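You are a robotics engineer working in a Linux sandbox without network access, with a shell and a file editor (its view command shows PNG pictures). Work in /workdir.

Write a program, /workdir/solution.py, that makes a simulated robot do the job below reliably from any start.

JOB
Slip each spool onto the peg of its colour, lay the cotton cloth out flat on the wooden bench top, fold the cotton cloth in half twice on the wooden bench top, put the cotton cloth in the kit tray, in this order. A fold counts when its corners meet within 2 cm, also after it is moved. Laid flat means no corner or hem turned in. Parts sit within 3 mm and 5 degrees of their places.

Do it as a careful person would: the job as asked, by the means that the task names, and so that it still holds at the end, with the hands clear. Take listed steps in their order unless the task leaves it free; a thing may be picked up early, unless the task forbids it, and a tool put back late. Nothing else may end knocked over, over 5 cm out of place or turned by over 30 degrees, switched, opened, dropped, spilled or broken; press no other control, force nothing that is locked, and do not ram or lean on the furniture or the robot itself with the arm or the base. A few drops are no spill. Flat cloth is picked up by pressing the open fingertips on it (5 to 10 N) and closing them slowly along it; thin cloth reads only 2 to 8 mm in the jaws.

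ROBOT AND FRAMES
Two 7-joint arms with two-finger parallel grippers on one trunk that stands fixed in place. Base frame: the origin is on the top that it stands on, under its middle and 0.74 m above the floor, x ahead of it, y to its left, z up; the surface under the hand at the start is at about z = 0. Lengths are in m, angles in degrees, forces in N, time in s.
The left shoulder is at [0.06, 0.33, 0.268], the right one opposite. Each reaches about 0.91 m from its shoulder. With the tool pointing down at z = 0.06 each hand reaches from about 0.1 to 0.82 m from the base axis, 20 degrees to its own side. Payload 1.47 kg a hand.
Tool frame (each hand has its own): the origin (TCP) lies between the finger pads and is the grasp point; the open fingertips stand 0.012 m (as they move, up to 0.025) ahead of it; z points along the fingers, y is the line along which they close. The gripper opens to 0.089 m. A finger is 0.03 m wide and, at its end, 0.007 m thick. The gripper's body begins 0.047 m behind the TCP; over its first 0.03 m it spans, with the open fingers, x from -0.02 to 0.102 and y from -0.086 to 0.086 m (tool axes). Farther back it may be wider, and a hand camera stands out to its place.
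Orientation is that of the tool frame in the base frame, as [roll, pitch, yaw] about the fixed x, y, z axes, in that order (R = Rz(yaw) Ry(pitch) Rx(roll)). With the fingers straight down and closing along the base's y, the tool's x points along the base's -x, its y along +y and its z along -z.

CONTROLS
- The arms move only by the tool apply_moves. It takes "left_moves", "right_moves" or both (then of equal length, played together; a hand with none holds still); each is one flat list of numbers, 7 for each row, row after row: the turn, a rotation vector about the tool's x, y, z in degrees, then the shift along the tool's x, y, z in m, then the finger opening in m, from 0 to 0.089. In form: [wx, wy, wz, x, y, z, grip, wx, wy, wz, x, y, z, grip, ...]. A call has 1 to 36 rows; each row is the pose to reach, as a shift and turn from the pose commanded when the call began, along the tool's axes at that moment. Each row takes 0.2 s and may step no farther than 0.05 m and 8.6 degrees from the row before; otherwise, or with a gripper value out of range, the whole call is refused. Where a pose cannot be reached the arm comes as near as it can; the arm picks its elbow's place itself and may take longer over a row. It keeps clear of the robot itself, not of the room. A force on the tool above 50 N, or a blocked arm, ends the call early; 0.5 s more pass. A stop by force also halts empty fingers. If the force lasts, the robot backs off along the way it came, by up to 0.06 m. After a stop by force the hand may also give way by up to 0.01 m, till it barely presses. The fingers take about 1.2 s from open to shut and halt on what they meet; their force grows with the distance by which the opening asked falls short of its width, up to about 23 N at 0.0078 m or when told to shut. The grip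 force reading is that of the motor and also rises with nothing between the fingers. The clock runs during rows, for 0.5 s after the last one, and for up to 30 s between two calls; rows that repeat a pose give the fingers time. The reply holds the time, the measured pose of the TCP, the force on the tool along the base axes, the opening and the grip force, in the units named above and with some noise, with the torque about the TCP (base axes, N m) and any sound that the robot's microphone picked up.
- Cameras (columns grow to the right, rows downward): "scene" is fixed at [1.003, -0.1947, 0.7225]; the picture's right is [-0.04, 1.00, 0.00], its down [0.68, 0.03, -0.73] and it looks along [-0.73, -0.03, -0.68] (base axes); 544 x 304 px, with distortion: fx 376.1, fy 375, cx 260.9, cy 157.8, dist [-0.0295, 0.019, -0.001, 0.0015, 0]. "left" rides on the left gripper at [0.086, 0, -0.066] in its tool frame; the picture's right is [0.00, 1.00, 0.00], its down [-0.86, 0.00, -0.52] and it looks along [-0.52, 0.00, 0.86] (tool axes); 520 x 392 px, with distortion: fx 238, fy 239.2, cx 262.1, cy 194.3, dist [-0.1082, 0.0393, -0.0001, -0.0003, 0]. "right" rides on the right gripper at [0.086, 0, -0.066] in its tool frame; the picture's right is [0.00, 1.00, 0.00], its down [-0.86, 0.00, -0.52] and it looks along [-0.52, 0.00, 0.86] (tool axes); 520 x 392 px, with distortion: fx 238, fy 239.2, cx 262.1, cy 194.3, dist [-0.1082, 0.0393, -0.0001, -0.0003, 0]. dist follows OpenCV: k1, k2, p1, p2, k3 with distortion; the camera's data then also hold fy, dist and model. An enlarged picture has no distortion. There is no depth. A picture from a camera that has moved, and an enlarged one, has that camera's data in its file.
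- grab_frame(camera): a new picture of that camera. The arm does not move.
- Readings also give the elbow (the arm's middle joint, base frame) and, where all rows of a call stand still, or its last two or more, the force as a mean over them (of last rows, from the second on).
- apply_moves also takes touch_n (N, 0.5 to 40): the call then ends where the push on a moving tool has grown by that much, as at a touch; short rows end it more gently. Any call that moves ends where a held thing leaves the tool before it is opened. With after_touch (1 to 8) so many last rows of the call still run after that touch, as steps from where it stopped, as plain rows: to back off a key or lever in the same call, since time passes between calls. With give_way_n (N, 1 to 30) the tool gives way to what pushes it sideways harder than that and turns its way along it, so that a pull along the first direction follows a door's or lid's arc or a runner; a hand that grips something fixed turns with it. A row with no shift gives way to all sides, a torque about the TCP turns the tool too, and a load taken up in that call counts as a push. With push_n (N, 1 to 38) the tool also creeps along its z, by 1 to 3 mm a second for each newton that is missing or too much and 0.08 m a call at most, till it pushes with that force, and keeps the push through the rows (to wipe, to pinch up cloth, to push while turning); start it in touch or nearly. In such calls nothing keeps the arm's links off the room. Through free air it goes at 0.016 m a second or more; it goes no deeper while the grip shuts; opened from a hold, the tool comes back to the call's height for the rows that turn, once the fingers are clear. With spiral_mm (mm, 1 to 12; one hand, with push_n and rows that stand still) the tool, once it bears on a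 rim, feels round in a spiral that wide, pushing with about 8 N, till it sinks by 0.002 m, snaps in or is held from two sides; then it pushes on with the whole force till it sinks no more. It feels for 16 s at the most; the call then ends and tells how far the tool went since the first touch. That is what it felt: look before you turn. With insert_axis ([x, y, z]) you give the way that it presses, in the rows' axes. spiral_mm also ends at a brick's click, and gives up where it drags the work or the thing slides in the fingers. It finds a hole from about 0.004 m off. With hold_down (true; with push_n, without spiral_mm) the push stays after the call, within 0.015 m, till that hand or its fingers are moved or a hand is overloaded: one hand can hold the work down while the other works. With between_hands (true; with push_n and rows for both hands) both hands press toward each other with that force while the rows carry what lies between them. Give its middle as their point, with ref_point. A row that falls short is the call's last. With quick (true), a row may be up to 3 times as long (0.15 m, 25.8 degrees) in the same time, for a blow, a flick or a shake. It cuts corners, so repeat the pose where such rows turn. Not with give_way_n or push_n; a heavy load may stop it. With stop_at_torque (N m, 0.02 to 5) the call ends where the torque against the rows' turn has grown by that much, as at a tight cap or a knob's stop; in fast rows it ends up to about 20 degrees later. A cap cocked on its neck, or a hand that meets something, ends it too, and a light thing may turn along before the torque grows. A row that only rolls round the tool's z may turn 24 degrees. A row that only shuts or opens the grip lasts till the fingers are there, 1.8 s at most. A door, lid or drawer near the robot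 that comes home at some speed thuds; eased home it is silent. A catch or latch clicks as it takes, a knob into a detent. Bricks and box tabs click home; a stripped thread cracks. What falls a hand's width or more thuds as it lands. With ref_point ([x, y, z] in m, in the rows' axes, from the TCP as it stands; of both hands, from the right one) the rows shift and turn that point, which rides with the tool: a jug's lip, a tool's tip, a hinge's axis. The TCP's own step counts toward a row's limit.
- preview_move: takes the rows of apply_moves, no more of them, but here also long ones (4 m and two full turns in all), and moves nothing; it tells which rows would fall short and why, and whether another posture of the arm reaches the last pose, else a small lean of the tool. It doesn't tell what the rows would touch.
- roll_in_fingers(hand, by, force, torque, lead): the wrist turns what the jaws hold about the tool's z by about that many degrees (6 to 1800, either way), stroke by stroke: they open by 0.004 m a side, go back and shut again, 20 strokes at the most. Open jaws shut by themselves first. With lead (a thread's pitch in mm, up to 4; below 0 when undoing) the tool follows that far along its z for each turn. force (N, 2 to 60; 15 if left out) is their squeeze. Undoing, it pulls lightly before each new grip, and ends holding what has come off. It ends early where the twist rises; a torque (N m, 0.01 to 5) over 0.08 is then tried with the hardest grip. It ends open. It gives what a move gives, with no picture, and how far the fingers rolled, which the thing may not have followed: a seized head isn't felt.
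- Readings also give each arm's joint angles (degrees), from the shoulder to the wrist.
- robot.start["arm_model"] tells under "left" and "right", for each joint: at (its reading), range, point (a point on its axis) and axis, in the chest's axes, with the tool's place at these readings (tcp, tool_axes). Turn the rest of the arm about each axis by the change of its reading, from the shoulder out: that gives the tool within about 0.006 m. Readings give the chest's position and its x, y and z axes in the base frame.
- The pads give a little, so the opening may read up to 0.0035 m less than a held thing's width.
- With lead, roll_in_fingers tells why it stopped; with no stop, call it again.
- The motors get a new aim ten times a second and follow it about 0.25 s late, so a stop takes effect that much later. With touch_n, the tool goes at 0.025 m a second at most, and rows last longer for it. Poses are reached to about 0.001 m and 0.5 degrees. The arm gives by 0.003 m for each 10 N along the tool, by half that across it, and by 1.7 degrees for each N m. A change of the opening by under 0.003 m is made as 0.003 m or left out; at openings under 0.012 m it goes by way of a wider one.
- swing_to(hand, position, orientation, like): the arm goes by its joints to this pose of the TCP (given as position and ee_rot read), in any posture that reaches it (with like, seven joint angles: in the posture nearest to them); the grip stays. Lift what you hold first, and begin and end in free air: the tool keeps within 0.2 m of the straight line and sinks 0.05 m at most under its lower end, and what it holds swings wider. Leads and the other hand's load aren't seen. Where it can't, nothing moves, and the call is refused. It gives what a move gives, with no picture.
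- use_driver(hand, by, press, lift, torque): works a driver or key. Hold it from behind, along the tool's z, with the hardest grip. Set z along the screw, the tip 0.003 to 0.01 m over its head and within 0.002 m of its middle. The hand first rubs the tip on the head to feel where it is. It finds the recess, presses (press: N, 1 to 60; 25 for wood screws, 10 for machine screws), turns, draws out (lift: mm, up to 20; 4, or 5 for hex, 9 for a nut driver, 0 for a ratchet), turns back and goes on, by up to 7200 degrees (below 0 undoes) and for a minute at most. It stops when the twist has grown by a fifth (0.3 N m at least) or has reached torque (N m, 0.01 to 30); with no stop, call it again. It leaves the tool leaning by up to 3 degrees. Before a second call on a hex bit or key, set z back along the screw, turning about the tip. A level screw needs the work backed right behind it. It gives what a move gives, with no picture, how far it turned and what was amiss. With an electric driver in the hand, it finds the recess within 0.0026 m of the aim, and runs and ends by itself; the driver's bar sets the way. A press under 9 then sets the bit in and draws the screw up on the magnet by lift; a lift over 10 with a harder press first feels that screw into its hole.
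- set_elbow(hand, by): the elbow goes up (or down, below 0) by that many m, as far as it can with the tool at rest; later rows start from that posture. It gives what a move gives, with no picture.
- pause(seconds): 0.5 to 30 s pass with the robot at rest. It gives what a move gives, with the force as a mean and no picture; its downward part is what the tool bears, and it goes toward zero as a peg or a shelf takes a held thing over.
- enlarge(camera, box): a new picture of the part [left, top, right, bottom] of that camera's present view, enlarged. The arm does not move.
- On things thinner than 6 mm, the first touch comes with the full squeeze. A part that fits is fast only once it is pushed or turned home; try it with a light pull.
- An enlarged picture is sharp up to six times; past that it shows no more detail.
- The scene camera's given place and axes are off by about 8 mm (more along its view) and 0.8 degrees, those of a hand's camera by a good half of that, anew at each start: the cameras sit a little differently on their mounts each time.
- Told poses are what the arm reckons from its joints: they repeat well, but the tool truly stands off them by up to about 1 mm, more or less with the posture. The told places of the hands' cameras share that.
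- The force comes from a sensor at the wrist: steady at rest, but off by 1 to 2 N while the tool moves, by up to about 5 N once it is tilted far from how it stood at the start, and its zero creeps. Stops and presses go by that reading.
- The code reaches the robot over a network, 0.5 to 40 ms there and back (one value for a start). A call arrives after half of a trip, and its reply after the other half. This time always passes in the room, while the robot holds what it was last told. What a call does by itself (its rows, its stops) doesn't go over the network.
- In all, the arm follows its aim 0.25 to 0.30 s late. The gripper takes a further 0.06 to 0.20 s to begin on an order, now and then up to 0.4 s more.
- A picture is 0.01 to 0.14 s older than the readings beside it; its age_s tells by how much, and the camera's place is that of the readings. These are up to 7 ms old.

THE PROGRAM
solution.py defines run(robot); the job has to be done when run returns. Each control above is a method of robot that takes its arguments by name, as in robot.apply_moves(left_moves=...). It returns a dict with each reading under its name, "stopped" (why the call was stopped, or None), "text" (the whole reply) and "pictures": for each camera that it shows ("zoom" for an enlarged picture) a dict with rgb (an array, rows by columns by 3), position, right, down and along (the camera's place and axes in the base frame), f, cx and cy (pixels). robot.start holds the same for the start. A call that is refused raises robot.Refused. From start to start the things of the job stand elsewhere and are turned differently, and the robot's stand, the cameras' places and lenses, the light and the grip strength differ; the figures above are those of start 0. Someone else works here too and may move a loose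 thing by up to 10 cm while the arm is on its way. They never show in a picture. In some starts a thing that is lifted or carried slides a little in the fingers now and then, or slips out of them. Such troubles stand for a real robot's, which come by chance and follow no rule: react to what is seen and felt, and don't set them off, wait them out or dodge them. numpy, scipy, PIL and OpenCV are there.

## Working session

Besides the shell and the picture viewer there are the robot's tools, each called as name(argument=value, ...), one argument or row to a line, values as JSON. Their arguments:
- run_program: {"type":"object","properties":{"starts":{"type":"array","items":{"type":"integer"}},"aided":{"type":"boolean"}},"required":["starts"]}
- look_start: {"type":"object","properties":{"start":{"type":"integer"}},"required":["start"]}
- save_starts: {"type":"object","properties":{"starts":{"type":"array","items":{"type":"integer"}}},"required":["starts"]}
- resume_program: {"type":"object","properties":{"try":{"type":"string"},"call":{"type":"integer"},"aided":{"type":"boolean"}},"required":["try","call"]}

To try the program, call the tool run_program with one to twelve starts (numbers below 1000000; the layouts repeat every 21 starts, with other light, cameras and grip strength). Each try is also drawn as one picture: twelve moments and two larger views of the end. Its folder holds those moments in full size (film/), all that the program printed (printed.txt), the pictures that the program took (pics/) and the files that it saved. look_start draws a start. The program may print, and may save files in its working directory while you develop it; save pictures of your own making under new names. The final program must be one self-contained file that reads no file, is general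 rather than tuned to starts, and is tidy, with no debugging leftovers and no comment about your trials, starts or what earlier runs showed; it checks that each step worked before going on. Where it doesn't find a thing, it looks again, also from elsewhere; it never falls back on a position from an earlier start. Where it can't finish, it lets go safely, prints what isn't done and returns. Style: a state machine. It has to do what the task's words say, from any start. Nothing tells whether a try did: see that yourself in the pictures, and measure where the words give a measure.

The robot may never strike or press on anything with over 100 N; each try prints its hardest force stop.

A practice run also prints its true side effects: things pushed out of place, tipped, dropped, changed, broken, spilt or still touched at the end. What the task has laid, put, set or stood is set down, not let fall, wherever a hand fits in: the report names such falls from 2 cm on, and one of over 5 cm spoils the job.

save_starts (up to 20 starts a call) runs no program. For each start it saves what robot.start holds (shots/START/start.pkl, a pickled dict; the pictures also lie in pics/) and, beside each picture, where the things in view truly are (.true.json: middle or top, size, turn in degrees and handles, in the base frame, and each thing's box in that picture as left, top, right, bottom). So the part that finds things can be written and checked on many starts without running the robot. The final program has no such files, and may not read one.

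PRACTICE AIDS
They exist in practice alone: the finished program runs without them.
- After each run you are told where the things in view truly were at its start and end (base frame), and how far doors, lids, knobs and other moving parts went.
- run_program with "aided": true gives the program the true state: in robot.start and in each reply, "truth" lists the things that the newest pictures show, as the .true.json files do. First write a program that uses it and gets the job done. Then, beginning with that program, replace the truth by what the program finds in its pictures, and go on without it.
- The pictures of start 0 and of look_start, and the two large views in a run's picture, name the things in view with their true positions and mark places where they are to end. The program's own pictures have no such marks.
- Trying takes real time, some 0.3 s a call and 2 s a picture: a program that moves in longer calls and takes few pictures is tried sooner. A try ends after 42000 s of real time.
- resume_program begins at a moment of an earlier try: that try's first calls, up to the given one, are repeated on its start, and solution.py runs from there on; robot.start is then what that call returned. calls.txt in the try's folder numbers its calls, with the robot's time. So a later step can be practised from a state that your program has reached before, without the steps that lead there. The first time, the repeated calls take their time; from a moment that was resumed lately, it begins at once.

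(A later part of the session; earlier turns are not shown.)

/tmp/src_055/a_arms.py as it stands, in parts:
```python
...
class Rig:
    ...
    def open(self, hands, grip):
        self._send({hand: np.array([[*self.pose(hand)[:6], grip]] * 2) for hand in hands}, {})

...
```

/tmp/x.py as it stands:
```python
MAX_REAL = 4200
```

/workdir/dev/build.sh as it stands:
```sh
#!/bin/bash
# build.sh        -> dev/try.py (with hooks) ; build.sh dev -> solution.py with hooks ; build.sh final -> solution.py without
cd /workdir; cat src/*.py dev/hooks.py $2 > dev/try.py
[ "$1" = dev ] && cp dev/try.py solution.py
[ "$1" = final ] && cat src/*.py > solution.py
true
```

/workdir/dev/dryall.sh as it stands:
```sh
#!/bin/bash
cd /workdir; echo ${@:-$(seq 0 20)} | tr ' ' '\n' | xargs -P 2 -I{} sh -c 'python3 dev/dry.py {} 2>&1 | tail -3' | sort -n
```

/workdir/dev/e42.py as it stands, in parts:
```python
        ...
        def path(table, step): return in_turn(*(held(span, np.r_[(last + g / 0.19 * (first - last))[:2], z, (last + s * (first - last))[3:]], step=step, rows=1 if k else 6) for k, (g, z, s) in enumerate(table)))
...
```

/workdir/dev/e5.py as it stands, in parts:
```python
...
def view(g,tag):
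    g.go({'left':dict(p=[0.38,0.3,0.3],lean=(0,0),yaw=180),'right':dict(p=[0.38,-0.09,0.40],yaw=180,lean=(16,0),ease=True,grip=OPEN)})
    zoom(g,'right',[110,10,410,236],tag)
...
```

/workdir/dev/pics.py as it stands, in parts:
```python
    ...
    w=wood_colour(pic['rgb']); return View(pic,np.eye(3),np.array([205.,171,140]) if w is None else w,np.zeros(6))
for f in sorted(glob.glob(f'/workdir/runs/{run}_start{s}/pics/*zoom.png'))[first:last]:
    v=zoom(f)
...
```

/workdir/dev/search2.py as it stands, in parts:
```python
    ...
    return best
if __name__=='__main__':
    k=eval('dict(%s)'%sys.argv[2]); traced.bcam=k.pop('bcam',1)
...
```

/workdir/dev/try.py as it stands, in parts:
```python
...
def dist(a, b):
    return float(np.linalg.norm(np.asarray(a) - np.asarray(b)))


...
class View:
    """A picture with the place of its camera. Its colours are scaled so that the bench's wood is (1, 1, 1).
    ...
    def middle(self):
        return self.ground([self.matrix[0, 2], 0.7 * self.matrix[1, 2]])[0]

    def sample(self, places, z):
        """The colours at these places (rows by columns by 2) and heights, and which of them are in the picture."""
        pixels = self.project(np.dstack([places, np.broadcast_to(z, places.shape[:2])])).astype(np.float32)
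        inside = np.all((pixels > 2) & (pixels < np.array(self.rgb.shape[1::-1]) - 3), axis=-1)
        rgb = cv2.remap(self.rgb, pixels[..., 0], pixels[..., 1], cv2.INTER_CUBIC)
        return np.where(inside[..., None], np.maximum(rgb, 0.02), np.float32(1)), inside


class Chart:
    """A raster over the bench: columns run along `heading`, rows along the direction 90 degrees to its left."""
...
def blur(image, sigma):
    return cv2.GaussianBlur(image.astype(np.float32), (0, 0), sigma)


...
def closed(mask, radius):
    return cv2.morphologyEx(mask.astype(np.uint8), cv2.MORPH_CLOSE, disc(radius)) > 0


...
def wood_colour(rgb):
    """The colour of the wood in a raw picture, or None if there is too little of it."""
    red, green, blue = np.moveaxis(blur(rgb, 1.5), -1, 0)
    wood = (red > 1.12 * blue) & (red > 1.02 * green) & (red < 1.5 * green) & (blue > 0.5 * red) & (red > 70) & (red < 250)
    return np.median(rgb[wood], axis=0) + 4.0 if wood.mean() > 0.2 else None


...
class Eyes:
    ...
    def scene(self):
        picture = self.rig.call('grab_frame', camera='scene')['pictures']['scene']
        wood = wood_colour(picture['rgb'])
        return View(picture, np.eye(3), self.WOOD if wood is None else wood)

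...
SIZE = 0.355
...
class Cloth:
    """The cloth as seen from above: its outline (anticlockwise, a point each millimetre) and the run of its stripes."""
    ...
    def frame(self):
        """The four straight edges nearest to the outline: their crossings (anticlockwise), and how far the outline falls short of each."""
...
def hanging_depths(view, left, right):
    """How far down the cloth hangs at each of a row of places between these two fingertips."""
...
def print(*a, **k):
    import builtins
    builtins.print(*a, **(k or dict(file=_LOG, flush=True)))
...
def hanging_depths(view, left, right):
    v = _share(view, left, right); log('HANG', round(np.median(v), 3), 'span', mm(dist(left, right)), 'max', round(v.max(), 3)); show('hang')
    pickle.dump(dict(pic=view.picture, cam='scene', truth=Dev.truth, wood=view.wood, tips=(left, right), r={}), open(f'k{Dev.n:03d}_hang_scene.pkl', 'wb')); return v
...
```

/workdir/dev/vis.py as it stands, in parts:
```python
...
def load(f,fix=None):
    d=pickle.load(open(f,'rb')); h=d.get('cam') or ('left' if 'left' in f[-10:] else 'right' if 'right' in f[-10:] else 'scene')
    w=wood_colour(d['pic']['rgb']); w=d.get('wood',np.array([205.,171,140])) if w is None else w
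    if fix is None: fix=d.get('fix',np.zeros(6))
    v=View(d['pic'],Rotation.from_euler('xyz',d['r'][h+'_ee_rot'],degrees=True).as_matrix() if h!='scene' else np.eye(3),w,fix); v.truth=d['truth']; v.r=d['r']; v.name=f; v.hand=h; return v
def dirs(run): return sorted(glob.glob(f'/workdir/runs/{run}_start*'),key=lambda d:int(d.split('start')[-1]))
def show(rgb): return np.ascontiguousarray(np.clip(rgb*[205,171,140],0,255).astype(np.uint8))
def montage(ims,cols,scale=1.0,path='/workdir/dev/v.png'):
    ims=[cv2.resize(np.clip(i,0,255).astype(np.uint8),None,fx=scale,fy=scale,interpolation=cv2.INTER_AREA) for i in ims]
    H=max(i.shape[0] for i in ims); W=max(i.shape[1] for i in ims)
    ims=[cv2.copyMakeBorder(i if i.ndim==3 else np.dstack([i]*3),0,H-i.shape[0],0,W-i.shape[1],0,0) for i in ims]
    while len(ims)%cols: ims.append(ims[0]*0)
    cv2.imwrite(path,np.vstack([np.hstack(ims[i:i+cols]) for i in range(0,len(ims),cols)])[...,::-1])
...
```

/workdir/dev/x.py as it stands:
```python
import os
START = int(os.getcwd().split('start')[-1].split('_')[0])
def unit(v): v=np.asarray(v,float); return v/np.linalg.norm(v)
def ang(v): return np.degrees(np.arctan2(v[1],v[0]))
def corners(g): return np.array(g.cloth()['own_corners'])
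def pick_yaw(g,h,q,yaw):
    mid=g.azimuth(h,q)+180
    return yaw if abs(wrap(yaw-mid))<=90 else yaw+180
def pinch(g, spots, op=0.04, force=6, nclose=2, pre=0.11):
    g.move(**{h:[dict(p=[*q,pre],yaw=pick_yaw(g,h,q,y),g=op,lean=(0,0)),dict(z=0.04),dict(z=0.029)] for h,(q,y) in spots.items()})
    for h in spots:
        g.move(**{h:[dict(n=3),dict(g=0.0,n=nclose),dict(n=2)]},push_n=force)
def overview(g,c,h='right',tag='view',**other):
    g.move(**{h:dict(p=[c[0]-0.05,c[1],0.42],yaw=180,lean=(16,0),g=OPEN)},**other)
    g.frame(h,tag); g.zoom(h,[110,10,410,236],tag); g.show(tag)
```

View /workdir/dev/v.png

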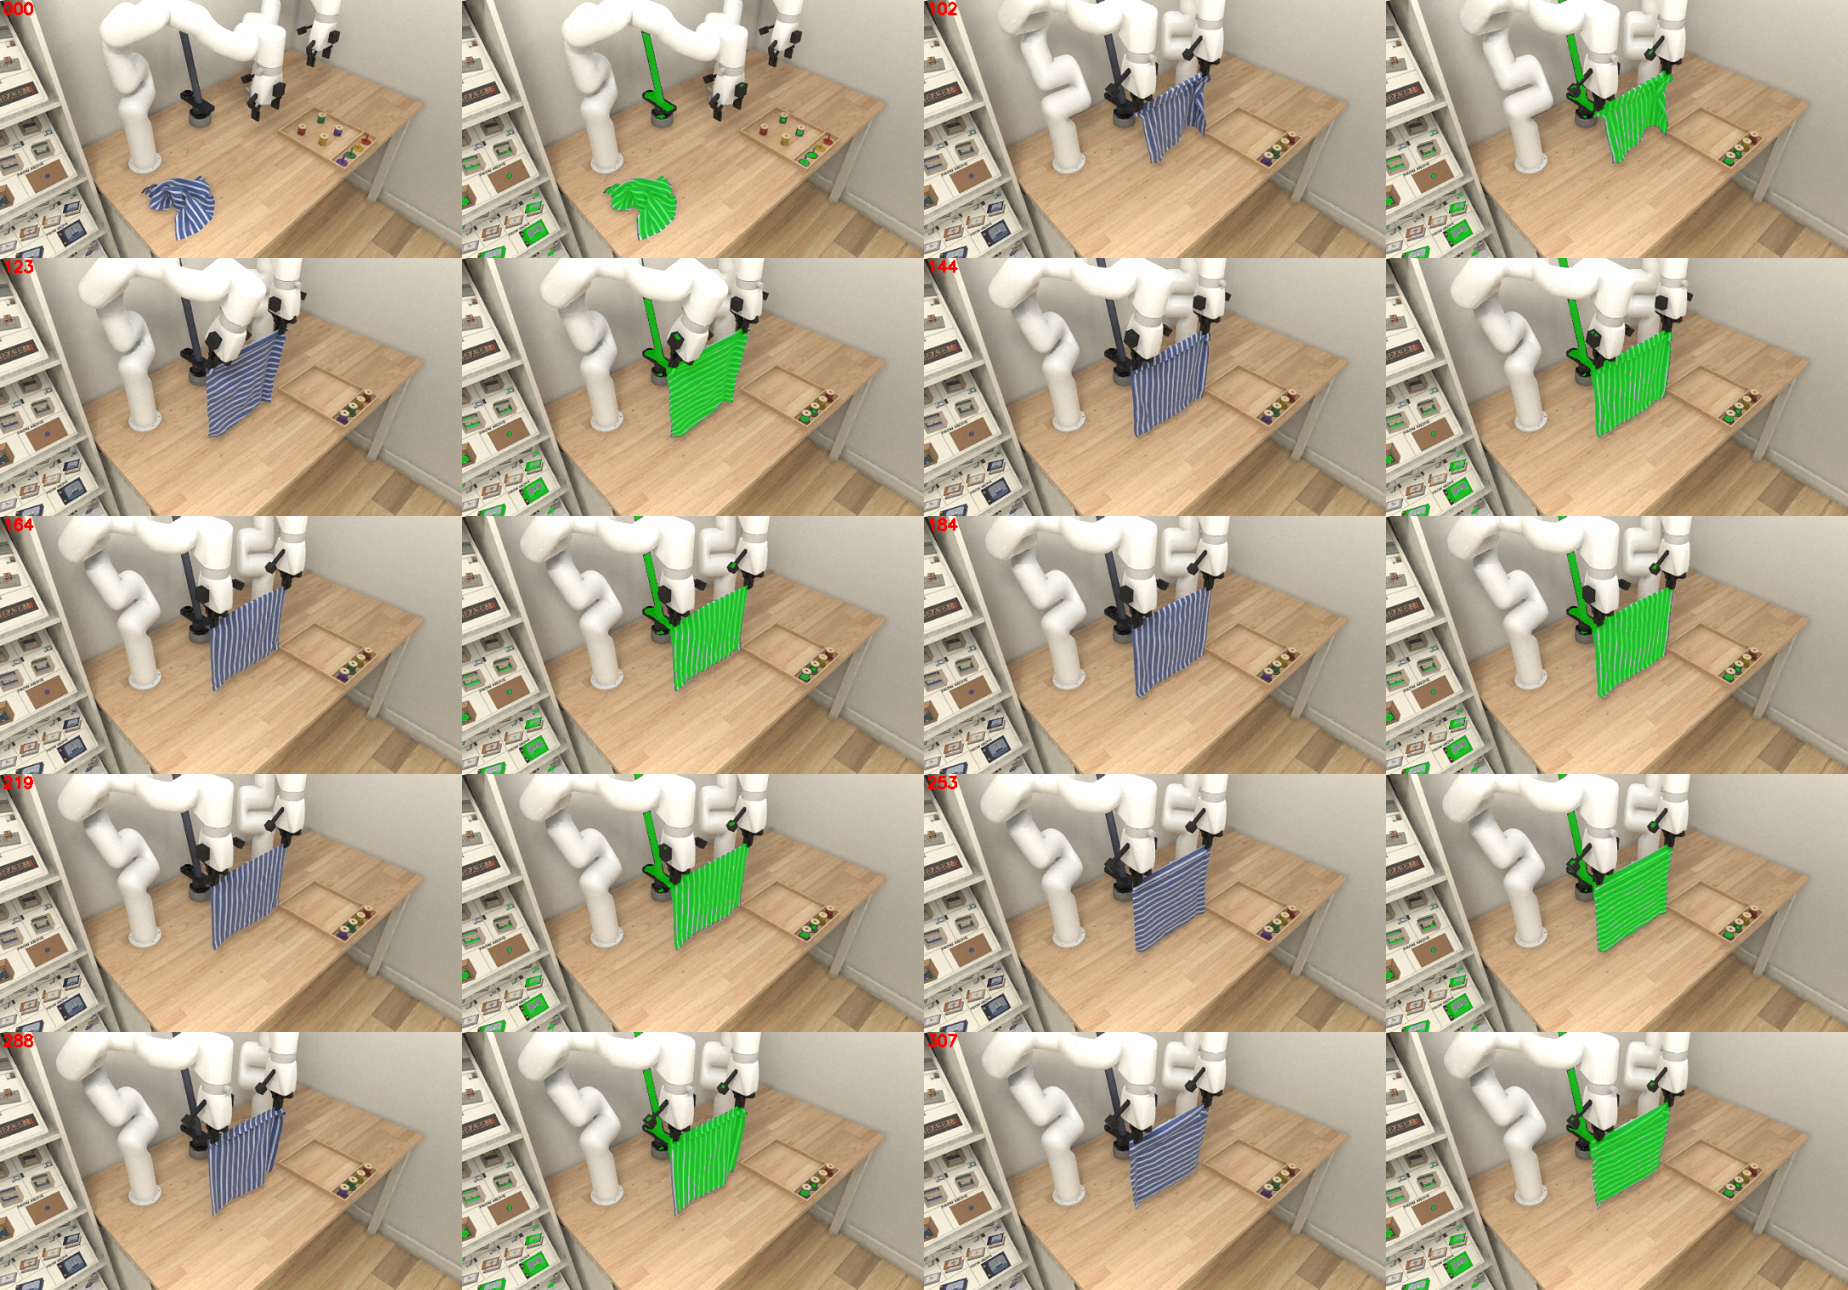

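```bash
cd /workdir; cat > /tmp/sc2.py <<'E'
import sys; sys.path.insert(0,'/workdir/dev')
from vis import *
from PIL import Image
def pic(f):
    j=json.load(open(f[:-4]+'.json')); p={k:(np.array(v) if isinstance(v,list) else v) for k,v in j.items()}; p['rgb']=np.array(Image.open(f).convert('RGB')); return p
ims=[]
for f in sorted(glob.glob(f'/workdir/runs/{sys.argv[1]}/pics/*scene.png'))[1:]:
    p=pic(f); w=wood_colour(p['rgb']); v=View(p,np.eye(3),w)
    L,R=np.array([0.35,0.1035,0.35]),np.array([0.35,-0.2235,0.35]); d=hanging_depths(v,L,R); print(f[-13:-10],round(np.median(d),3),round(0.327*np.median(d)/SIZE**2,2))
    places=np.linspace(L[:2]+[0,0.05],R[:2]-[0,0.05],210); hs=np.arange(0.4,-0.02,-0.002)
    im=np.ascontiguousarray((v.sample(np.broadcast_to(places,(len(hs),*places.shape)),hs[:,None])[0]*w).clip(0,255).astype(np.uint8)); cv2.putText(im,f[-13:-10],(3,16),0,0.6,(255,0,0),2); ims.append(im)
montage(ims,6,1.2)
E
python3 /tmp/sc2.py 062_start417; grep -h "^HANG\|^LAYPATH" runs/057_start19[0-8]/log.txt | cut -c1-90 | head -50
```

```text
102 0.2 0.52
123 0.252 0.65
144 0.261 0.68
164 0.228 0.59
184 0.27 0.7
219 0.228 0.59
253 0.264 0.69
288 0.267 0.69
307 0.228 0.59
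326 0.225 0.58
346 0.213 0.55
365 0.249 0.65
384 0.264 0.69
417 0.255 0.66
447 0.255 0.66
465 0.261 0.68
HANG 0.288 span 331 max 0.297
LAYPATH [[288, 337], [633, 32]] {'left': [90.0, -8.0, 8.0], 'right': [90.0, -25.0, -12.0]}
HANG 0.228 span 255 max 0.255
LAYPATH [[251, 295], [541, 32]] {'left': [90.0, 0.0, 0.0], 'right': [90.0, -28.0, -10.0]}
HANG 0.303 span 310 max 0.309
LAYPATH [[289, 349], [634, 32]] {'left': [90.0, 0.0, 0.0], 'right': [90.0, -16.0, -7.0]}
HANG 0.12 span 311 max 0.159
LAYPATH [[251, 200], [541, 32]] {'left': [-90.0, 0.0, 0.0], 'right': [-90.0, -24.0, -11.0]
HANG 0.296 span 229 max 0.303
LAYPATH [[251, 343], [541, 32]] {'left': [90.0, 0.0, 0.0], 'right': [90.0, -20.0, -13.0]}
HANG 0.306 span 282 max 0.318
LAYPATH [[289, 358], [634, 32]] {'left': [90.0, 0.0, 0.0], 'right': [90.0, -16.0, -7.0]}
HANG 0.3 span 328 max 0.309
LAYPATH [[289, 349], [634, 32]] {'left': [90.0, 0.0, 0.0], 'right': [90.0, -19.0, -6.0]}
HANG 0.227 span 255 max 0.261
LAYPATH [[250, 301], [540, 32]] {'left': [90.0, 0.0, 0.0], 'right': [90.0, -22.0, -13.0]}
HANG 0.306 span 299 max 0.309
LAYPATH [[288, 349], [633, 32]] {'left': [90.0, 0.0, 0.0], 'right': [90.0, -14.0, -8.0]}
HANG 0.191 span 229 max 0.198
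LAYPATH [[273, 238], [540, 32]] {'left': [90.0, -2.0, 3.0], 'right': [90.0, -19.0, -14.0]}
HANG 0.171 span 315 max 0.279
LAYPATH [[250, 319], [540, 32]] {'left': [-90.0, -16.0, 20.0], 'right': [-90.0, -39.0, -24
HANG 0.282 span 268 max 0.354
LAYPATH [[250, 365], [540, 32]] {'left': [90.0, -7.0, 10.0], 'right': [90.0, -24.0, -18.0]
HANG 0.273 span 235 max 0.294
LAYPATH [[273, 334], [540, 32]] {'left': [90.0, -10.0, 13.0], 'right': [90.0, -29.0, -21.0
HANG 0.267 span 297 max 0.312
LAYPATH [[250, 352], [540, 32]] {'left': [90.0, -15.0, 19.0], 'right': [90.0, -37.0, -24.0
HANG 0.288 span 314 max 0.306
LAYPATH [[288, 346], [633, 32]] {'left': [-90.0, -14.0, 14.0], 'right': [-115.0, -34.0, -1
HANG 0.126 span 321 max 0.195
LAYPATH [[200, 235], [490, 32]] {'left': [90.0, -2.0, 4.0], 'right': [-90.0, -34.0, -17.0]
HANG 0.306 span 267 max 0.312
LAYPATH [[229, 352], [490, 32]] {'left': [90.0, -1.0, 2.0], 'right': [90.0, -23.0, -17.0]}
HANG 0.294 span 248 max 0.306
LAYPATH [[200, 346], [490, 32]] {'left': [90.0, -2.0, 4.0], 'right': [90.0, -23.0, -22.0]}
HANG 0.246 span 314 max 0.279
LAYPATH [[200, 319], [490, 32]] {'left': [-90.0, -5.0, 9.0], 'right': [-90.0, -29.0, -21.0
HANG 0.303 span 300 max 0.309
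LAYPATH [[238, 349], [583, 32]] {'left': [90.0, -2.0, 3.0], 'right': [-90.0, -24.0, -15.0]
HANG 0.306 span 338 max 0.312
LAYPATH [[238, 352], [583, 32]] {'left': [-90.0, -5.0, 6.0], 'right': [-90.0, -27.0, -13.0
HANG 0.303 span 325 max 0.306
LAYPATH [[238, 346], [583, 32]] {'left': [90.0, -4.0, 5.0], 'right': [90.0, -26.0, -14.0]}
HANG 0.294 span 333 max 0.303
LAYPATH [[238, 343], [583, 32]] {'left': [-90.0, -9.0, 13.0], 'right': [-90.0, -36.0, -18.
HANG 0.303 span 325 max 0.306
LAYPATH [[238, 346], [583, 32]] {'left': [90.0, -4.0, 5.0], 'right': [90.0, -26.0, -14.0]}
HANG 0.3 span 331 max 0.309
LAYPATH [[238, 349], [583, 32]] {'left': [-90.0, -9.0, 13.0], 'right': [-90.0, -35.0, -18.
```

View /workdir/dev/v.png

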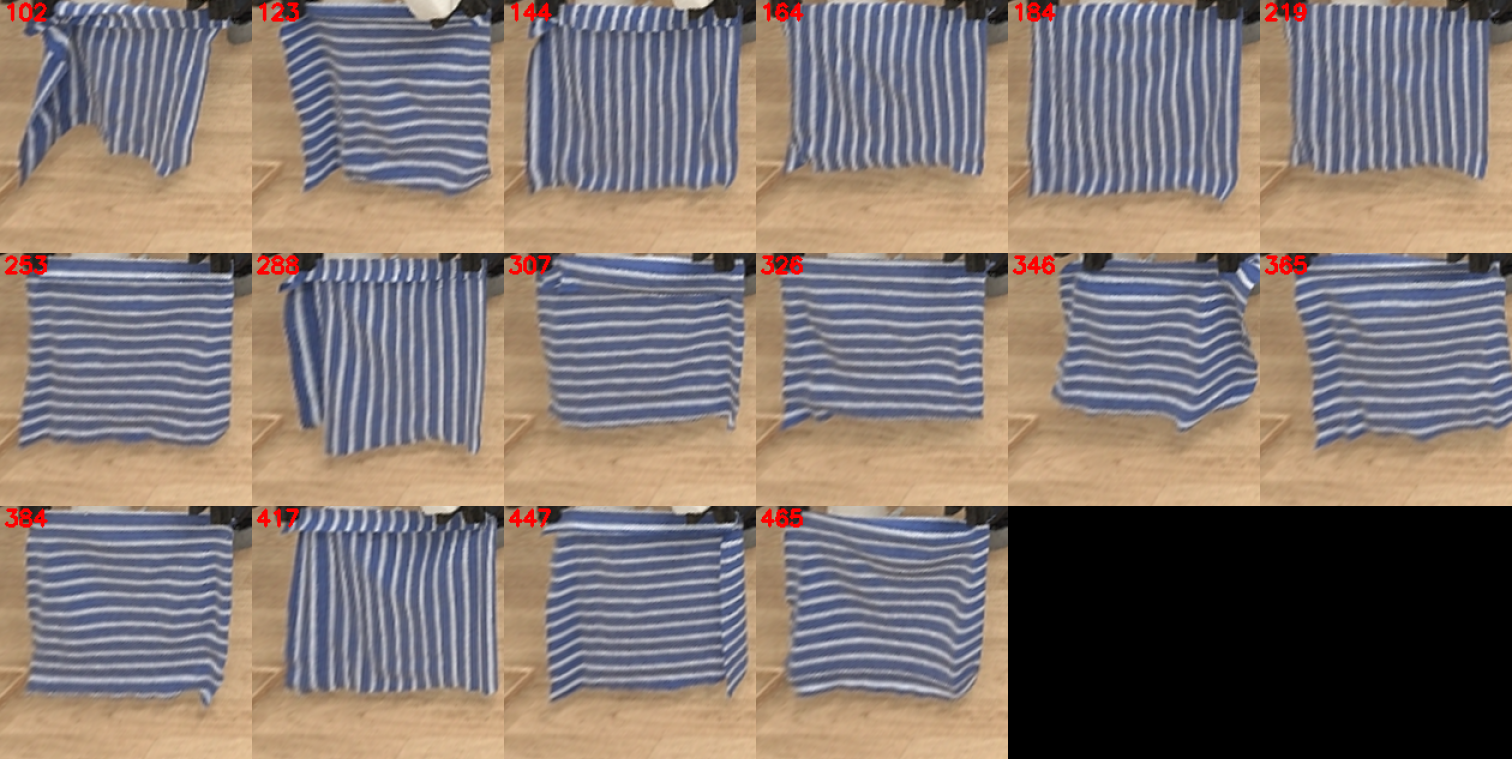

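```bash
cd /workdir; cat > /tmp/hg.py <<'E'
import os; os.environ['OMP_NUM_THREADS']=os.environ['OPENBLAS_NUM_THREADS']='1'
import sys; sys.path.insert(0,'/workdir/dev')
from vis import *
def new(view,left,right,head=0.06):
    places, step = np.linspace(left[:2], right[:2], 100), 0.003
    heights = np.arange(left[2]+head, 0.0, -step)
    rgb = blur(view.sample(np.broadcast_to(places, (len(heights), *places.shape)), heights[:, None])[0], 1)
    red, green, blue = np.moveaxis(rgb * view.wood, -1, 0)
    dyed = closed((blue > 1.12 * red) & (blue > 1.06 * green) | (blue > 0.95 * red) & (rgb[..., 1] < 0.8), 7)
    blobs = ndimage.label(dyed)[0]
    cloth = dyed & (blobs == np.bincount(blobs.ravel(), dyed.ravel()).argmax())
    top=np.median((cloth*heights[:,None]).max(0))
    return top-left[2]
rows=[]
for run in sys.argv[1:]:
  for d in dirs(run):
    out=[]
    for f in sorted(glob.glob(d+'/k*_hang_scene.pkl')):
        x=pickle.load(open(f,'rb')); v=View(x['pic'],np.eye(3),x['wood']); L,R=x['tips']
        c=[t for t in x['truth'] or [] if 'own_corners' in t]
        if not c: continue
        z=np.sort(np.array(c[0]['own_corners'])[:,2]); old=np.median(hanging_depths(v,L,R)); up=new(v,L,R)
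        full=z[1]<0.07 and z[2]>0.3 and dist(L,R)>0.3
        if full: out.append((old,up,L[2]-z[:2].mean()))
        rows.append((full,old,up,dist(L,R),d[-12:],f[-19:-15]))
    if out: o=np.median(out,axis=0); print(d[-12:],len(out),'old %.0f top %+.0f sum %.0f true %.0f'%(o[0]*1e3,o[1]*1e3,(o[0]+o[1])*1e3,o[2]*1e3),np.round(v.position,2))
F=np.array([r[1:3] for r in rows if r[0]]); print(len(F),'old',F[:,0].mean(),F[:,0].std(),'sum',F.sum(1).mean(),F.sum(1).std())
N=np.array([r[1:4] for r in rows if not r[0]]); print('others top pct',np.percentile(N[:,1],[5,25,50,75,95,100]))
E
python3 /tmp/hg.py 049 052 057
```

```text
049_start152 1 old 297 top +33 sum 330 true 304 [0.74 0.66 0.71]
049_start155 1 old 297 top +3 sum 300 true 295 [ 1.34 -0.15  0.89]
049_start156 1 old 291 top +60 sum 351 true 301 [ 0.97 -0.28  0.84]
049_start160 1 old 312 top +3 sum 315 true 303 [1.   0.2  0.81]
049_start162 1 old 270 top +28 sum 299 true 294 [ 0.86 -0.66  1.12]
049_start163 2 old 279 top +21 sum 300 true 296 [ 1.01 -0.43  0.67]
049_start164 2 old 278 top +21 sum 299 true 301 [ 0.98 -0.    0.75]
049_start171 2 old 282 top +15 sum 297 true 287 [0.99 0.11 0.83]
052_start172 1 old 285 top +24 sum 309 true 296 [ 0.87 -0.46  0.78]
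052_start177 2 old 284 top +25 sum 309 true 297 [1.31 0.01 1.06]
052_start181 1 old 305 top +6 sum 311 true 303 [ 0.92 -0.18  0.88]
052_start183 1 old 318 top +3 sum 321 true 300 [ 0.97 -0.31  0.69]
052_start184 1 old 312 top -0 sum 312 true 299 [ 0.99 -0.    0.89]
052_start186 1 old 294 top +6 sum 300 true 302 [ 0.78 -0.43  0.85]
057_start190 1 old 288 top +15 sum 303 true 304 [ 0.95 -0.32  0.71]
057_start191 1 old 303 top +9 sum 312 true 302 [1.03 0.22 0.8 ]
057_start192 1 old 300 top +6 sum 306 true 298 [1.25 0.09 1.03]
057_start194 1 old 288 top +18 sum 306 true 293 [ 0.81 -0.03  0.96]
057_start195 29 old 300 top +6 sum 306 true 301 [ 1.09 -0.04  0.65]
057_start197 1 old 318 top +3 sum 321 true 295 [0.95 0.05 0.85]
057_start198 1 old 312 top +9 sum 321 true 301 [ 0.9  -0.5   1.25]
057_start200 1 old 318 top -0 sum 318 true 291 [ 0.94 -0.48  0.64]
057_start201 1 old 288 top +9 sum 297 true 295 [ 1.05 -0.13  0.66]
55 old 0.29708181818181845 0.01048018200586389 sum 0.30717272727272754 0.009165259596491228
others top pct [-0.002  0.012  0.021  0.03   0.04   0.06 ]
```

```bash
cd /workdir; dev/build.sh x /tmp/x.py; dev/dryall.sh 0 4 8 13 17 21; dev/build.sh final; rm -rf /tmp/src_063; cp -r src /tmp/src_063; diff runs/062_start420/solution.py solution.py
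```

```text
0 VMME.Sd.S.h.m.1.b.2.r.b.T.F sim 353.7 cpu 21 The job is done.
4 VMME.S.h.m.1.b.2.r.b.T.F sim 327.7 cpu 20 The job is done.
8 VMME.S.h.m.1.b.2.r.b.T.F sim 321.0 cpu 20 The job is done.
13 VMME.S.h.m.1.b.2.r.b.T.F sim 327.3 cpu 21 The job is done.
17 VMME.S.h.m.1.b.2.r.b.T.F sim 339.7 cpu 20 The job is done.
21 VMME.Sd.S.h.m.1.b.2.r.b.T.F sim 356.5 cpu 23 The job is done.
836c836,839
<     """The tray with its filled pegs and loose spools, or None. `before` tells the colours of pegs that are covered."""
---
>     """The tray with its filled pegs and loose spools, or None.
> 
>     `before` tells the colours of pegs that are covered. Without it, the large compartment is on the side where the loose spools stand.
>     """
856c859,860
<             side, worth = sum((s - first for s in loose), np.zeros(2)), len(hits) * bool(loose)
---
>             votes = sum(way * Tray(pegs, colours, way * perp(step)).holds(spot) for way in (1, -1) for spot in loose)
>             side, worth = votes * perp(step), len(hits) * (abs(votes) >= 2)
```

run_program(
  starts=[441,462,423,424,425,426,427,428,429,430,431,438],
  aided=false,
)

```text
start 441: the program ran to its end; ended at 529 s after 283 calls; force stops 0; side effects: none; picture: runs/063_start441/film.png
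truly, at the start (base frame, m): twine spool middle [0.4, 0.128, 0.027], turned -14.0 degrees; twine spool middle [0.386, 0.028, 0.027], turned -14.0 degrees; twine spool middle [0.524, 0.087, 0.027], turned -14.0 degrees; twine spool middle [0.476, -0.004, 0.027], turned -14.0 degrees; cotton cloth middle [0.206, -0.63, 0.023], its own corners [[0.118, -0.717, 0.009], [0.224, -0.697, 0.001], [0.267, -0.711, 0.032], [0.175, -0.555, 0.001]], 27% lying open; wooden bench top top [0.217, -0.12, 0.0], turned 90.0 degrees; kit tray top [0.444, 0.057, 0.006], turned 166.0 degrees; kit tray middle [0.437, 0.026, 0.025], turned 166.0 degrees
truly, at the end (base frame, m): twine spool middle [0.492, -0.12, 0.027], turned -30.0 degrees; twine spool middle [0.434, -0.106, 0.027], turned -20.0 degrees; twine spool middle [0.375, -0.091, 0.027], turned -38.0 degrees; twine spool middle [0.318, -0.076, 0.027], turned -37.0 degrees; cotton cloth middle [0.443, 0.059, 0.009], its own corners [[0.391, 0.157, 0.008], [0.388, 0.159, 0.007], [0.373, 0.154, 0.007], [0.365, 0.154, 0.008]], 27% lying open; wooden bench top top [0.217, -0.12, 0.0], turned 90.0 degrees; kit tray top [0.443, 0.056, 0.006], turned 166.0 degrees; kit tray middle [0.435, 0.026, 0.025], turned 166.0 degrees
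spread: the fingers did not get hold of the cloth
The job is done.

start 462: the program ran to its end; ended at 743 s after 389 calls; force stops 0; side effects: none; picture: runs/063_start462/film.png
truly, at the start (base frame, m): twine spool middle [0.4, 0.128, 0.027], turned -14.0 degrees; twine spool middle [0.386, 0.028, 0.027], turned -14.0 degrees; twine spool middle [0.524, 0.087, 0.027], turned -14.0 degrees; twine spool middle [0.476, -0.004, 0.027], turned -14.0 degrees; cotton cloth middle [0.205, -0.63, 0.023], its own corners [[0.118, -0.717, 0.009], [0.224, -0.697, 0.001], [0.267, -0.711, 0.032], [0.175, -0.555, 0.001]], 27% lying open; wooden bench top top [0.217, -0.12, 0.0], turned 90.0 degrees; kit tray top [0.444, 0.057, 0.006], turned 166.0 degrees; kit tray middle [0.437, 0.026, 0.025], turned 166.0 degrees
truly, at the end (base frame, m): twine spool middle [0.495, -0.122, 0.027], turned -29.0 degrees; twine spool middle [0.437, -0.107, 0.027], turned -20.0 degrees; twine spool middle [0.378, -0.093, 0.027], turned -39.0 degrees; twine spool middle [0.32, -0.079, 0.027], turned -33.0 degrees; cotton cloth middle [0.429, 0.064, 0.012], its own corners [[0.379, 0.155, 0.016], [0.377, 0.16, 0.014], [0.374, 0.159, 0.014], [0.383, 0.159, 0.018]], 23% lying open; wooden bench top top [0.217, -0.12, 0.0], turned 90.0 degrees; kit tray top [0.444, 0.054, 0.006], turned 167.0 degrees; kit tray middle [0.437, 0.024, 0.025], turned 167.0 degrees
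The job is done.

start 423: the program ran to its end; ended at 1065 s after 552 calls; force stops 0; side effects: none; picture: runs/063_start423/film.png
truly, at the start (base frame, m): twine spool middle [0.243, 0.301, 0.027], turned 67.0 degrees; twine spool middle [0.339, 0.271, 0.027], turned 67.0 degrees; twine spool middle [0.303, 0.417, 0.027], turned 67.0 degrees; twine spool middle [0.385, 0.354, 0.027], turned 67.0 degrees; cotton cloth middle [0.315, -0.363, 0.024], its own corners [[0.258, -0.474, 0.001], [0.327, -0.406, 0.024], [0.368, -0.386, 0.001], [0.221, -0.314, 0.001]], 21% lying open; wooden bench top top [0.218, 0.18, 0.0], turned 90.0 degrees; kit tray top [0.32, 0.333, 0.006], turned -113.0 degrees; kit tray middle [0.349, 0.321, 0.025], turned -113.0 degrees
truly, at the end (base frame, m): twine spool middle [0.502, 0.354, 0.027], turned 78.0 degrees; twine spool middle [0.477, 0.299, 0.027], turned 74.0 degrees; twine spool middle [0.455, 0.243, 0.027], turned 35.0 degrees; twine spool middle [0.432, 0.188, 0.027], turned 42.0 degrees; cotton cloth middle [0.318, 0.335, 0.01], its own corners [[0.271, 0.443, 0.007], [0.273, 0.444, 0.007], [0.266, 0.446, 0.011], [0.261, 0.427, 0.009]], 26% lying open; wooden bench top top [0.218, 0.18, 0.0], turned 90.0 degrees; kit tray top [0.32, 0.333, 0.006], turned -113.0 degrees; kit tray middle [0.349, 0.321, 0.025], turned -113.0 degrees
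The job is done.

start 424: the program ran to its end; ended at 449 s after 237 calls; force stops 0; side effects: none; picture: runs/063_start424/film.png
truly, at the start (base frame, m): twine spool middle [0.316, 0.303, 0.027], turned 78.0 degrees; twine spool middle [0.416, 0.292, 0.027], turned 78.0 degrees; twine spool middle [0.354, 0.428, 0.027], turned 78.0 degrees; twine spool middle [0.446, 0.383, 0.027], turned 78.0 degrees; cotton cloth middle [0.266, -0.302, 0.022], its own corners [[0.166, -0.359, 0.002], [0.271, -0.348, 0.001], [0.345, -0.41, 0.001], [0.275, -0.192, 0.001]], 29% lying open; wooden bench top top [0.218, 0.18, 0.0], turned 90.0 degrees; kit tray top [0.386, 0.35, 0.006], turned -102.0 degrees; kit tray middle [0.417, 0.343, 0.025], turned -102.0 degrees
truly, at the end (base frame, m): twine spool middle [0.561, 0.403, 0.027], turned 91.0 degrees; twine spool middle [0.549, 0.344, 0.027], turned 74.0 degrees; twine spool middle [0.536, 0.286, 0.027], turned 54.0 degrees; twine spool middle [0.522, 0.227, 0.027], turned 61.0 degrees; cotton cloth middle [0.38, 0.352, 0.009], its own corners [[0.309, 0.436, 0.01], [0.329, 0.44, 0.02], [0.316, 0.455, 0.007], [0.318, 0.455, 0.009]], 26% lying open; wooden bench top top [0.218, 0.18, 0.0], turned 90.0 degrees; kit tray top [0.387, 0.349, 0.006], turned -102.0 degrees; kit tray middle [0.418, 0.343, 0.025], turned -102.0 degrees
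mount_spools: no spool in the fingers
The job is done.

start 425: the program ran to its end; ended at 491 s after 273 calls; force stops 0; side effects: none; picture: runs/063_start425/film.png
truly, at the start (base frame, m): twine spool middle [0.446, 0.281, 0.027], turned -173.0 degrees; twine spool middle [0.423, 0.378, 0.027], turned -173.0 degrees; twine spool middle [0.316, 0.273, 0.027], turned -173.0 degrees; twine spool middle [0.328, 0.376, 0.027], turned -173.0 degrees; cotton cloth middle [0.253, -0.3, 0.022], its own corners [[0.219, -0.426, 0.018], [0.294, -0.336, 0.008], [0.326, -0.326, 0.008], [0.195, -0.239, 0.001]], 23% lying open; wooden bench top top [0.218, 0.23, 0.0], turned 90.0 degrees; kit tray top [0.379, 0.331, 0.006], turned 7.0 degrees; kit tray middle [0.375, 0.362, 0.025], turned 7.0 degrees
truly, at the end (base frame, m): twine spool middle [0.271, 0.48, 0.027], turned -126.0 degrees; twine spool middle [0.331, 0.486, 0.027], turned -151.0 degrees; twine spool middle [0.391, 0.494, 0.027], turned -136.0 degrees; twine spool middle [0.45, 0.5, 0.027], turned -160.0 degrees; cotton cloth middle [0.37, 0.337, 0.009], its own corners [[0.28, 0.408, 0.009], [0.274, 0.407, 0.009], [0.278, 0.406, 0.007], [0.271, 0.407, 0.008]], 26% lying open; wooden bench top top [0.218, 0.23, 0.0], turned 90.0 degrees; kit tray top [0.379, 0.333, 0.006], turned 7.0 degrees; kit tray middle [0.375, 0.364, 0.025], turned 7.0 degrees
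mount_spools: stopped in row 7 (left hand): the held thing left the tool; the commanded pose is now the measured one
The job is done.

start 426: the program ran to its end; ended at 801 s after 411 calls; force stops 0; side effects: none; picture: runs/063_start426/film.png
truly, at the start (base frame, m): twine spool middle [0.376, 0.237, 0.027], turned 150.0 degrees; twine spool middle [0.416, 0.329, 0.027], turned 150.0 degrees; twine spool middle [0.268, 0.31, 0.027], turned 150.0 degrees; twine spool middle [0.339, 0.385, 0.027], turned 150.0 degrees; cotton cloth middle [0.23, -0.342, 0.025], its own corners [[0.204, -0.465, 0.001], [0.276, -0.387, 0.001], [0.287, -0.361, 0.003], [0.178, -0.259, 0.001]], 24% lying open; kit tray top [0.353, 0.318, 0.006], turned -30.0 degrees; kit tray middle [0.368, 0.345, 0.025], turned -30.0 degrees
truly, at the end (base frame, m): twine spool middle [0.36, 0.51, 0.027], turned -163.0 degrees; twine spool middle [0.411, 0.478, 0.027], turned 171.0 degrees; twine spool middle [0.463, 0.447, 0.027], turned 170.0 degrees; twine spool middle [0.514, 0.416, 0.027], turned 147.0 degrees; cotton cloth middle [0.35, 0.328, 0.01], its own corners [[0.323, 0.439, 0.009], [0.316, 0.434, 0.008], [0.328, 0.443, 0.007], [0.318, 0.446, 0.011]], 26% lying open; wooden bench top top [0.168, 0.18, 0.0], turned 90.0 degrees; kit tray top [0.355, 0.328, 0.006], turned -31.0 degrees; kit tray middle [0.371, 0.355, 0.025], turned -31.0 degrees
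The job is done.

start 427: the program ran to its end; ended at 380 s after 204 calls; force stops 0; side effects: none; picture: runs/063_start427/film.png
truly, at the start (base frame, m): twine spool middle [0.463, 0.205, 0.027], turned -132.0 degrees; twine spool middle [0.382, 0.264, 0.027], turned -132.0 degrees; twine spool middle [0.369, 0.114, 0.027], turned -132.0 degrees; twine spool middle [0.311, 0.2, 0.027], turned -132.0 degrees; cotton cloth middle [0.285, -0.361, 0.022], its own corners [[0.199, -0.453, 0.001], [0.303, -0.394, 0.001], [0.412, -0.392, 0.008], [0.206, -0.273, 0.001]], 29% lying open; wooden bench top top [0.218, 0.13, 0.0], turned 90.0 degrees; kit tray top [0.38, 0.199, 0.006], turned 48.0 degrees; kit tray middle [0.356, 0.22, 0.025], turned 48.0 degrees
truly, at the end (base frame, m): twine spool middle [0.202, 0.236, 0.027], turned -148.0 degrees; twine spool middle [0.241, 0.282, 0.027], turned -135.0 degrees; twine spool middle [0.283, 0.326, 0.027], turned -98.0 degrees; twine spool middle [0.322, 0.371, 0.027], turned -95.0 degrees; cotton cloth middle [0.37, 0.204, 0.009], its own corners [[0.366, 0.321, 0.008], [0.363, 0.322, 0.008], [0.366, 0.321, 0.007], [0.365, 0.322, 0.009]], 26% lying open; wooden bench top top [0.218, 0.13, 0.0], turned 90.0 degrees; kit tray top [0.38, 0.198, 0.006], turned 48.0 degrees; kit tray middle [0.357, 0.219, 0.025], turned 48.0 degrees
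The job is done.

start 428: the program ran to its end; ended at 417 s after 221 calls; force stops 0; side effects: none; picture: runs/063_start428/film.png
truly, at the start (base frame, m): twine spool middle [0.391, 0.236, 0.027], turned 158.0 degrees; twine spool middle [0.418, 0.333, 0.027], turned 158.0 degrees; twine spool middle [0.274, 0.293, 0.027], turned 158.0 degrees; twine spool middle [0.334, 0.377, 0.027], turned 158.0 degrees; cotton cloth middle [0.264, -0.358, 0.026], its own corners [[0.221, -0.457, 0.001], [0.3, -0.385, 0.001], [0.396, -0.385, 0.001], [0.187, -0.276, 0.001]], 27% lying open; kit tray top [0.357, 0.313, 0.006], turned -22.0 degrees; kit tray middle [0.368, 0.342, 0.025], turned -22.0 degrees
truly, at the end (base frame, m): twine spool middle [0.338, 0.501, 0.027], turned -154.0 degrees; twine spool middle [0.393, 0.477, 0.027], turned -180.0 degrees; twine spool middle [0.448, 0.454, 0.027], turned -176.0 degrees; twine spool middle [0.503, 0.43, 0.027], turned 160.0 degrees; cotton cloth middle [0.343, 0.332, 0.013], its own corners [[0.298, 0.431, 0.023], [0.314, 0.43, 0.024], [0.306, 0.431, 0.021], [0.301, 0.431, 0.019]], 24% lying open; wooden bench top top [0.218, 0.18, 0.0], turned 90.0 degrees; kit tray top [0.358, 0.32, 0.006], turned -23.0 degrees; kit tray middle [0.371, 0.349, 0.025], turned -23.0 degrees
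The job is done.

start 429: the program ran to its end; ended at 426 s after 232 calls; force stops 0; side effects: none; picture: runs/063_start429/film.png
truly, at the start (base frame, m): twine spool middle [0.312, 0.392, 0.027], turned 31.0 degrees; twine spool middle [0.373, 0.311, 0.027], turned 31.0 degrees; twine spool middle [0.428, 0.451, 0.027], turned 31.0 degrees; twine spool middle [0.459, 0.352, 0.027], turned 31.0 degrees; cotton cloth middle [0.263, -0.359, 0.02], its own corners [[0.218, -0.48, 0.011], [0.309, -0.404, 0.001], [0.345, -0.399, 0.018], [0.201, -0.288, 0.001]], 28% lying open; kit tray top [0.394, 0.373, 0.006], turned -149.0 degrees; kit tray middle [0.41, 0.346, 0.025], turned -149.0 degrees
truly, at the end (base frame, m): twine spool middle [0.555, 0.279, 0.027], turned 12.0 degrees; twine spool middle [0.504, 0.248, 0.027], turned 25.0 degrees; twine spool middle [0.452, 0.216, 0.027], turned -1.0 degrees; twine spool middle [0.401, 0.185, 0.027], turned 5.0 degrees; cotton cloth middle [0.388, 0.36, 0.008], its own corners [[0.274, 0.392, 0.009], [0.274, 0.393, 0.01], [0.274, 0.386, 0.007], [0.271, 0.385, 0.009]], 26% lying open; wooden bench top top [0.218, 0.18, 0.0], turned 90.0 degrees; kit tray top [0.395, 0.368, 0.006], turned -149.0 degrees; kit tray middle [0.412, 0.341, 0.025], turned -149.0 degrees
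The job is done.

start 430: the program ran to its end; ended at 622 s after 324 calls; force stops 0; side effects: none; picture: runs/063_start430/film.png
truly, at the start (base frame, m): twine spool middle [0.357, 0.366, 0.027], turned -21.0 degrees; twine spool middle [0.331, 0.269, 0.027], turned -21.0 degrees; twine spool middle [0.475, 0.311, 0.027], turned -21.0 degrees; twine spool middle [0.416, 0.226, 0.027], turned -21.0 degrees; cotton cloth middle [0.227, -0.374, 0.025], its own corners [[0.157, -0.471, 0.001], [0.247, -0.443, 0.018], [0.344, -0.434, 0.002], [0.171, -0.297, 0.001]], 24% lying open; wooden bench top top [0.217, 0.13, 0.0], turned 90.0 degrees; kit tray top [0.392, 0.29, 0.006], turned 159.0 degrees; kit tray middle [0.381, 0.261, 0.025], turned 159.0 degrees
truly, at the end (base frame, m): twine spool middle [0.416, 0.11, 0.027], turned -59.0 degrees; twine spool middle [0.361, 0.131, 0.027], turned -43.0 degrees; twine spool middle [0.305, 0.153, 0.027], turned -52.0 degrees; twine spool middle [0.248, 0.175, 0.027], turned -47.0 degrees; cotton cloth middle [0.384, 0.29, 0.009], its own corners [[0.335, 0.393, 0.008], [0.334, 0.397, 0.007], [0.337, 0.397, 0.007], [0.332, 0.392, 0.014]], 26% lying open; wooden bench top top [0.217, 0.13, 0.0], turned 90.0 degrees; kit tray top [0.39, 0.29, 0.006], turned 159.0 degrees; kit tray middle [0.378, 0.261, 0.025], turned 159.0 degrees
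spread: the arm fell short
The job is done.

start 431: the program ran to its end; ended at 961 s after 538 calls; force stops 0; side effects: none; picture: runs/063_start431/film.png
truly, at the start (base frame, m): twine spool middle [0.465, 0.252, 0.027], turned 161.0 degrees; twine spool middle [0.489, 0.35, 0.027], turned 161.0 degrees; twine spool middle [0.346, 0.304, 0.027], turned 161.0 degrees; twine spool middle [0.402, 0.391, 0.027], turned 161.0 degrees; cotton cloth middle [0.314, -0.249, 0.024], its own corners [[0.254, -0.363, 0.001], [0.33, -0.294, 0.026], [0.389, -0.289, 0.011], [0.25, -0.18, 0.001]], 22% lying open; wooden bench top top [0.218, 0.23, 0.0], turned 90.0 degrees; kit tray top [0.428, 0.327, 0.006], turned -19.0 degrees; kit tray middle [0.438, 0.357, 0.025], turned -19.0 degrees
truly, at the end (base frame, m): twine spool middle [0.396, 0.507, 0.027], turned -160.0 degrees; twine spool middle [0.452, 0.486, 0.027], turned -180.0 degrees; twine spool middle [0.509, 0.466, 0.027], turned -178.0 degrees; twine spool middle [0.566, 0.447, 0.027], turned 164.0 degrees; cotton cloth middle [0.421, 0.343, 0.009], its own corners [[0.372, 0.445, 0.012], [0.368, 0.444, 0.01], [0.373, 0.45, 0.007], [0.374, 0.449, 0.012]], 25% lying open; wooden bench top top [0.218, 0.23, 0.0], turned 90.0 degrees; kit tray top [0.428, 0.327, 0.006], turned -19.0 degrees; kit tray middle [0.438, 0.357, 0.025], turned -19.0 degrees
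The job is done.

start 438: the program ran to its end; ended at 410 s after 220 calls; force stops 0; side effects: none; picture: runs/063_start438/film.png
truly, at the start (base frame, m): twine spool middle [0.365, 0.255, 0.027], turned 91.0 degrees; twine spool middle [0.465, 0.266, 0.027], turned 91.0 degrees; twine spool middle [0.373, 0.385, 0.027], turned 91.0 degrees; twine spool middle [0.473, 0.361, 0.027], turned 91.0 degrees; cotton cloth middle [0.3, -0.35, 0.021], its own corners [[0.192, -0.432, 0.012], [0.308, -0.413, 0.025], [0.425, -0.452, 0.001], [0.263, -0.254, 0.001]], 30% lying open; wooden bench top top [0.218, 0.18, 0.0], turned 90.0 degrees; kit tray top [0.423, 0.315, 0.006], turned -89.0 degrees; kit tray middle [0.454, 0.316, 0.025], turned -89.0 degrees
truly, at the end (base frame, m): twine spool middle [0.58, 0.407, 0.027], turned 113.0 degrees; twine spool middle [0.582, 0.346, 0.027], turned 102.0 degrees; twine spool middle [0.582, 0.286, 0.027], turned 71.0 degrees; twine spool middle [0.583, 0.227, 0.027], turned 75.0 degrees; cotton cloth middle [0.413, 0.311, 0.008], its own corners [[0.333, 0.394, 0.009], [0.329, 0.396, 0.01], [0.328, 0.391, 0.007], [0.322, 0.392, 0.008]], 25% lying open; wooden bench top top [0.218, 0.18, 0.0], turned 90.0 degrees; kit tray top [0.423, 0.315, 0.006], turned -89.0 degrees; kit tray middle [0.455, 0.315, 0.025], turned -89.0 degrees
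The job is done.
```

```bash
cd /workdir/dev; python3 - <<'E'
import numpy as np
C={441:[[0.391,0.157,0.008],[0.388,0.159,0.007],[0.373,0.154,0.007],[0.365,0.154,0.008]],462:[[0.379,0.155,0.016],[0.377,0.16,0.014],[0.374,0.159,0.014],[0.383,0.159,0.018]],423:[[0.271,0.443,0.007],[0.273,0.444,0.007],[0.266,0.446,0.011],[0.261,0.427,0.009]],424:[[0.309,0.436,0.01],[0.329,0.44,0.02],[0.316,0.455,0.007],[0.318,0.455,0.009]],425:[[0.28,0.408,0.009],[0.274,0.407,0.009],[0.278,0.406,0.007],[0.271,0.407,0.008]],426:[[0.323,0.439,0.009],[0.316,0.434,0.008],[0.328,0.443,0.007],[0.318,0.446,0.011]],427:[[0.366,0.321,0.008],[0.363,0.322,0.008],[0.366,0.321,0.007],[0.365,0.322,0.009]],428:[[0.298,0.431,0.023],[0.314,0.43,0.024],[0.306,0.431,0.021],[0.301,0.431,0.019]],429:[[0.274,0.392,0.009],[0.274,0.393,0.01],[0.274,0.386,0.007],[0.271,0.385,0.009]],430:[[0.335,0.393,0.008],[0.334,0.397,0.007],[0.337,0.397,0.007],[0.332,0.392,0.014]],431:[[0.372,0.445,0.012],[0.368,0.444,0.01],[0.373,0.45,0.007],[0.374,0.449,0.012]],438:[[0.333,0.394,0.009],[0.329,0.396,0.01],[0.328,0.391,0.007],[0.322,0.392,0.008]]}
print({k:round(1000*max(np.linalg.norm(np.subtract(a,b)) for a in c for b in c),1) for k,c in C.items()})
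E
cat > folds.py <<'E'
# folds.py RUN_START...: the last six cloth views of unhooked tries
from vis import *
from PIL import Image
def zoom(f):
    j=json.load(open(f[:-4]+'.json')); pic={k:(np.array(v) if isinstance(v,list) else v) for k,v in j.items()}; pic['rgb']=np.array(Image.open(f).convert('RGB'))
    w=wood_colour(pic['rgb']); return View(pic,np.eye(3),np.array([205.,171,140]) if w is None else w,np.zeros(6))
if __name__=='__main__':
  ims=[]
  for a in sys.argv[1:]:
    run,s=a.split('_')
    for f in sorted(glob.glob(f'/workdir/runs/{run}_start{s}/pics/*zoom.png'))[-6:]:
        v=zoom(f); c=Cloth(v,v.middle(),0.35); half=0.2 if c.area>0.05 else 0.125
        ch=Chart(c.centre,half,half/230,-90); im=show(v.sample(ch.points,0.003)[0])[::-1].copy(); fr=c.frame()
        cv2.putText(im,f"{s} {f[-12:-9]} {np.round(fr[1]*1000).astype(int).tolist() if fr else ''}",(3,20),0,0.7,(0,0,0),2); ims.append(im)
  montage(ims,6,0.7)
E
python3 folds.py 063_441 063_423 063_424
```

```text
{441: np.float64(26.2), 462: np.float64(9.8), 423: np.float64(20.9), 424: np.float64(23.7), 425: np.float64(9.1), 426: np.float64(15.0), 427: np.float64(3.3), 428: np.float64(16.1), 429: np.float64(8.6), 430: np.float64(9.9), 431: np.float64(8.4), 438: np.float64(11.2)}
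```

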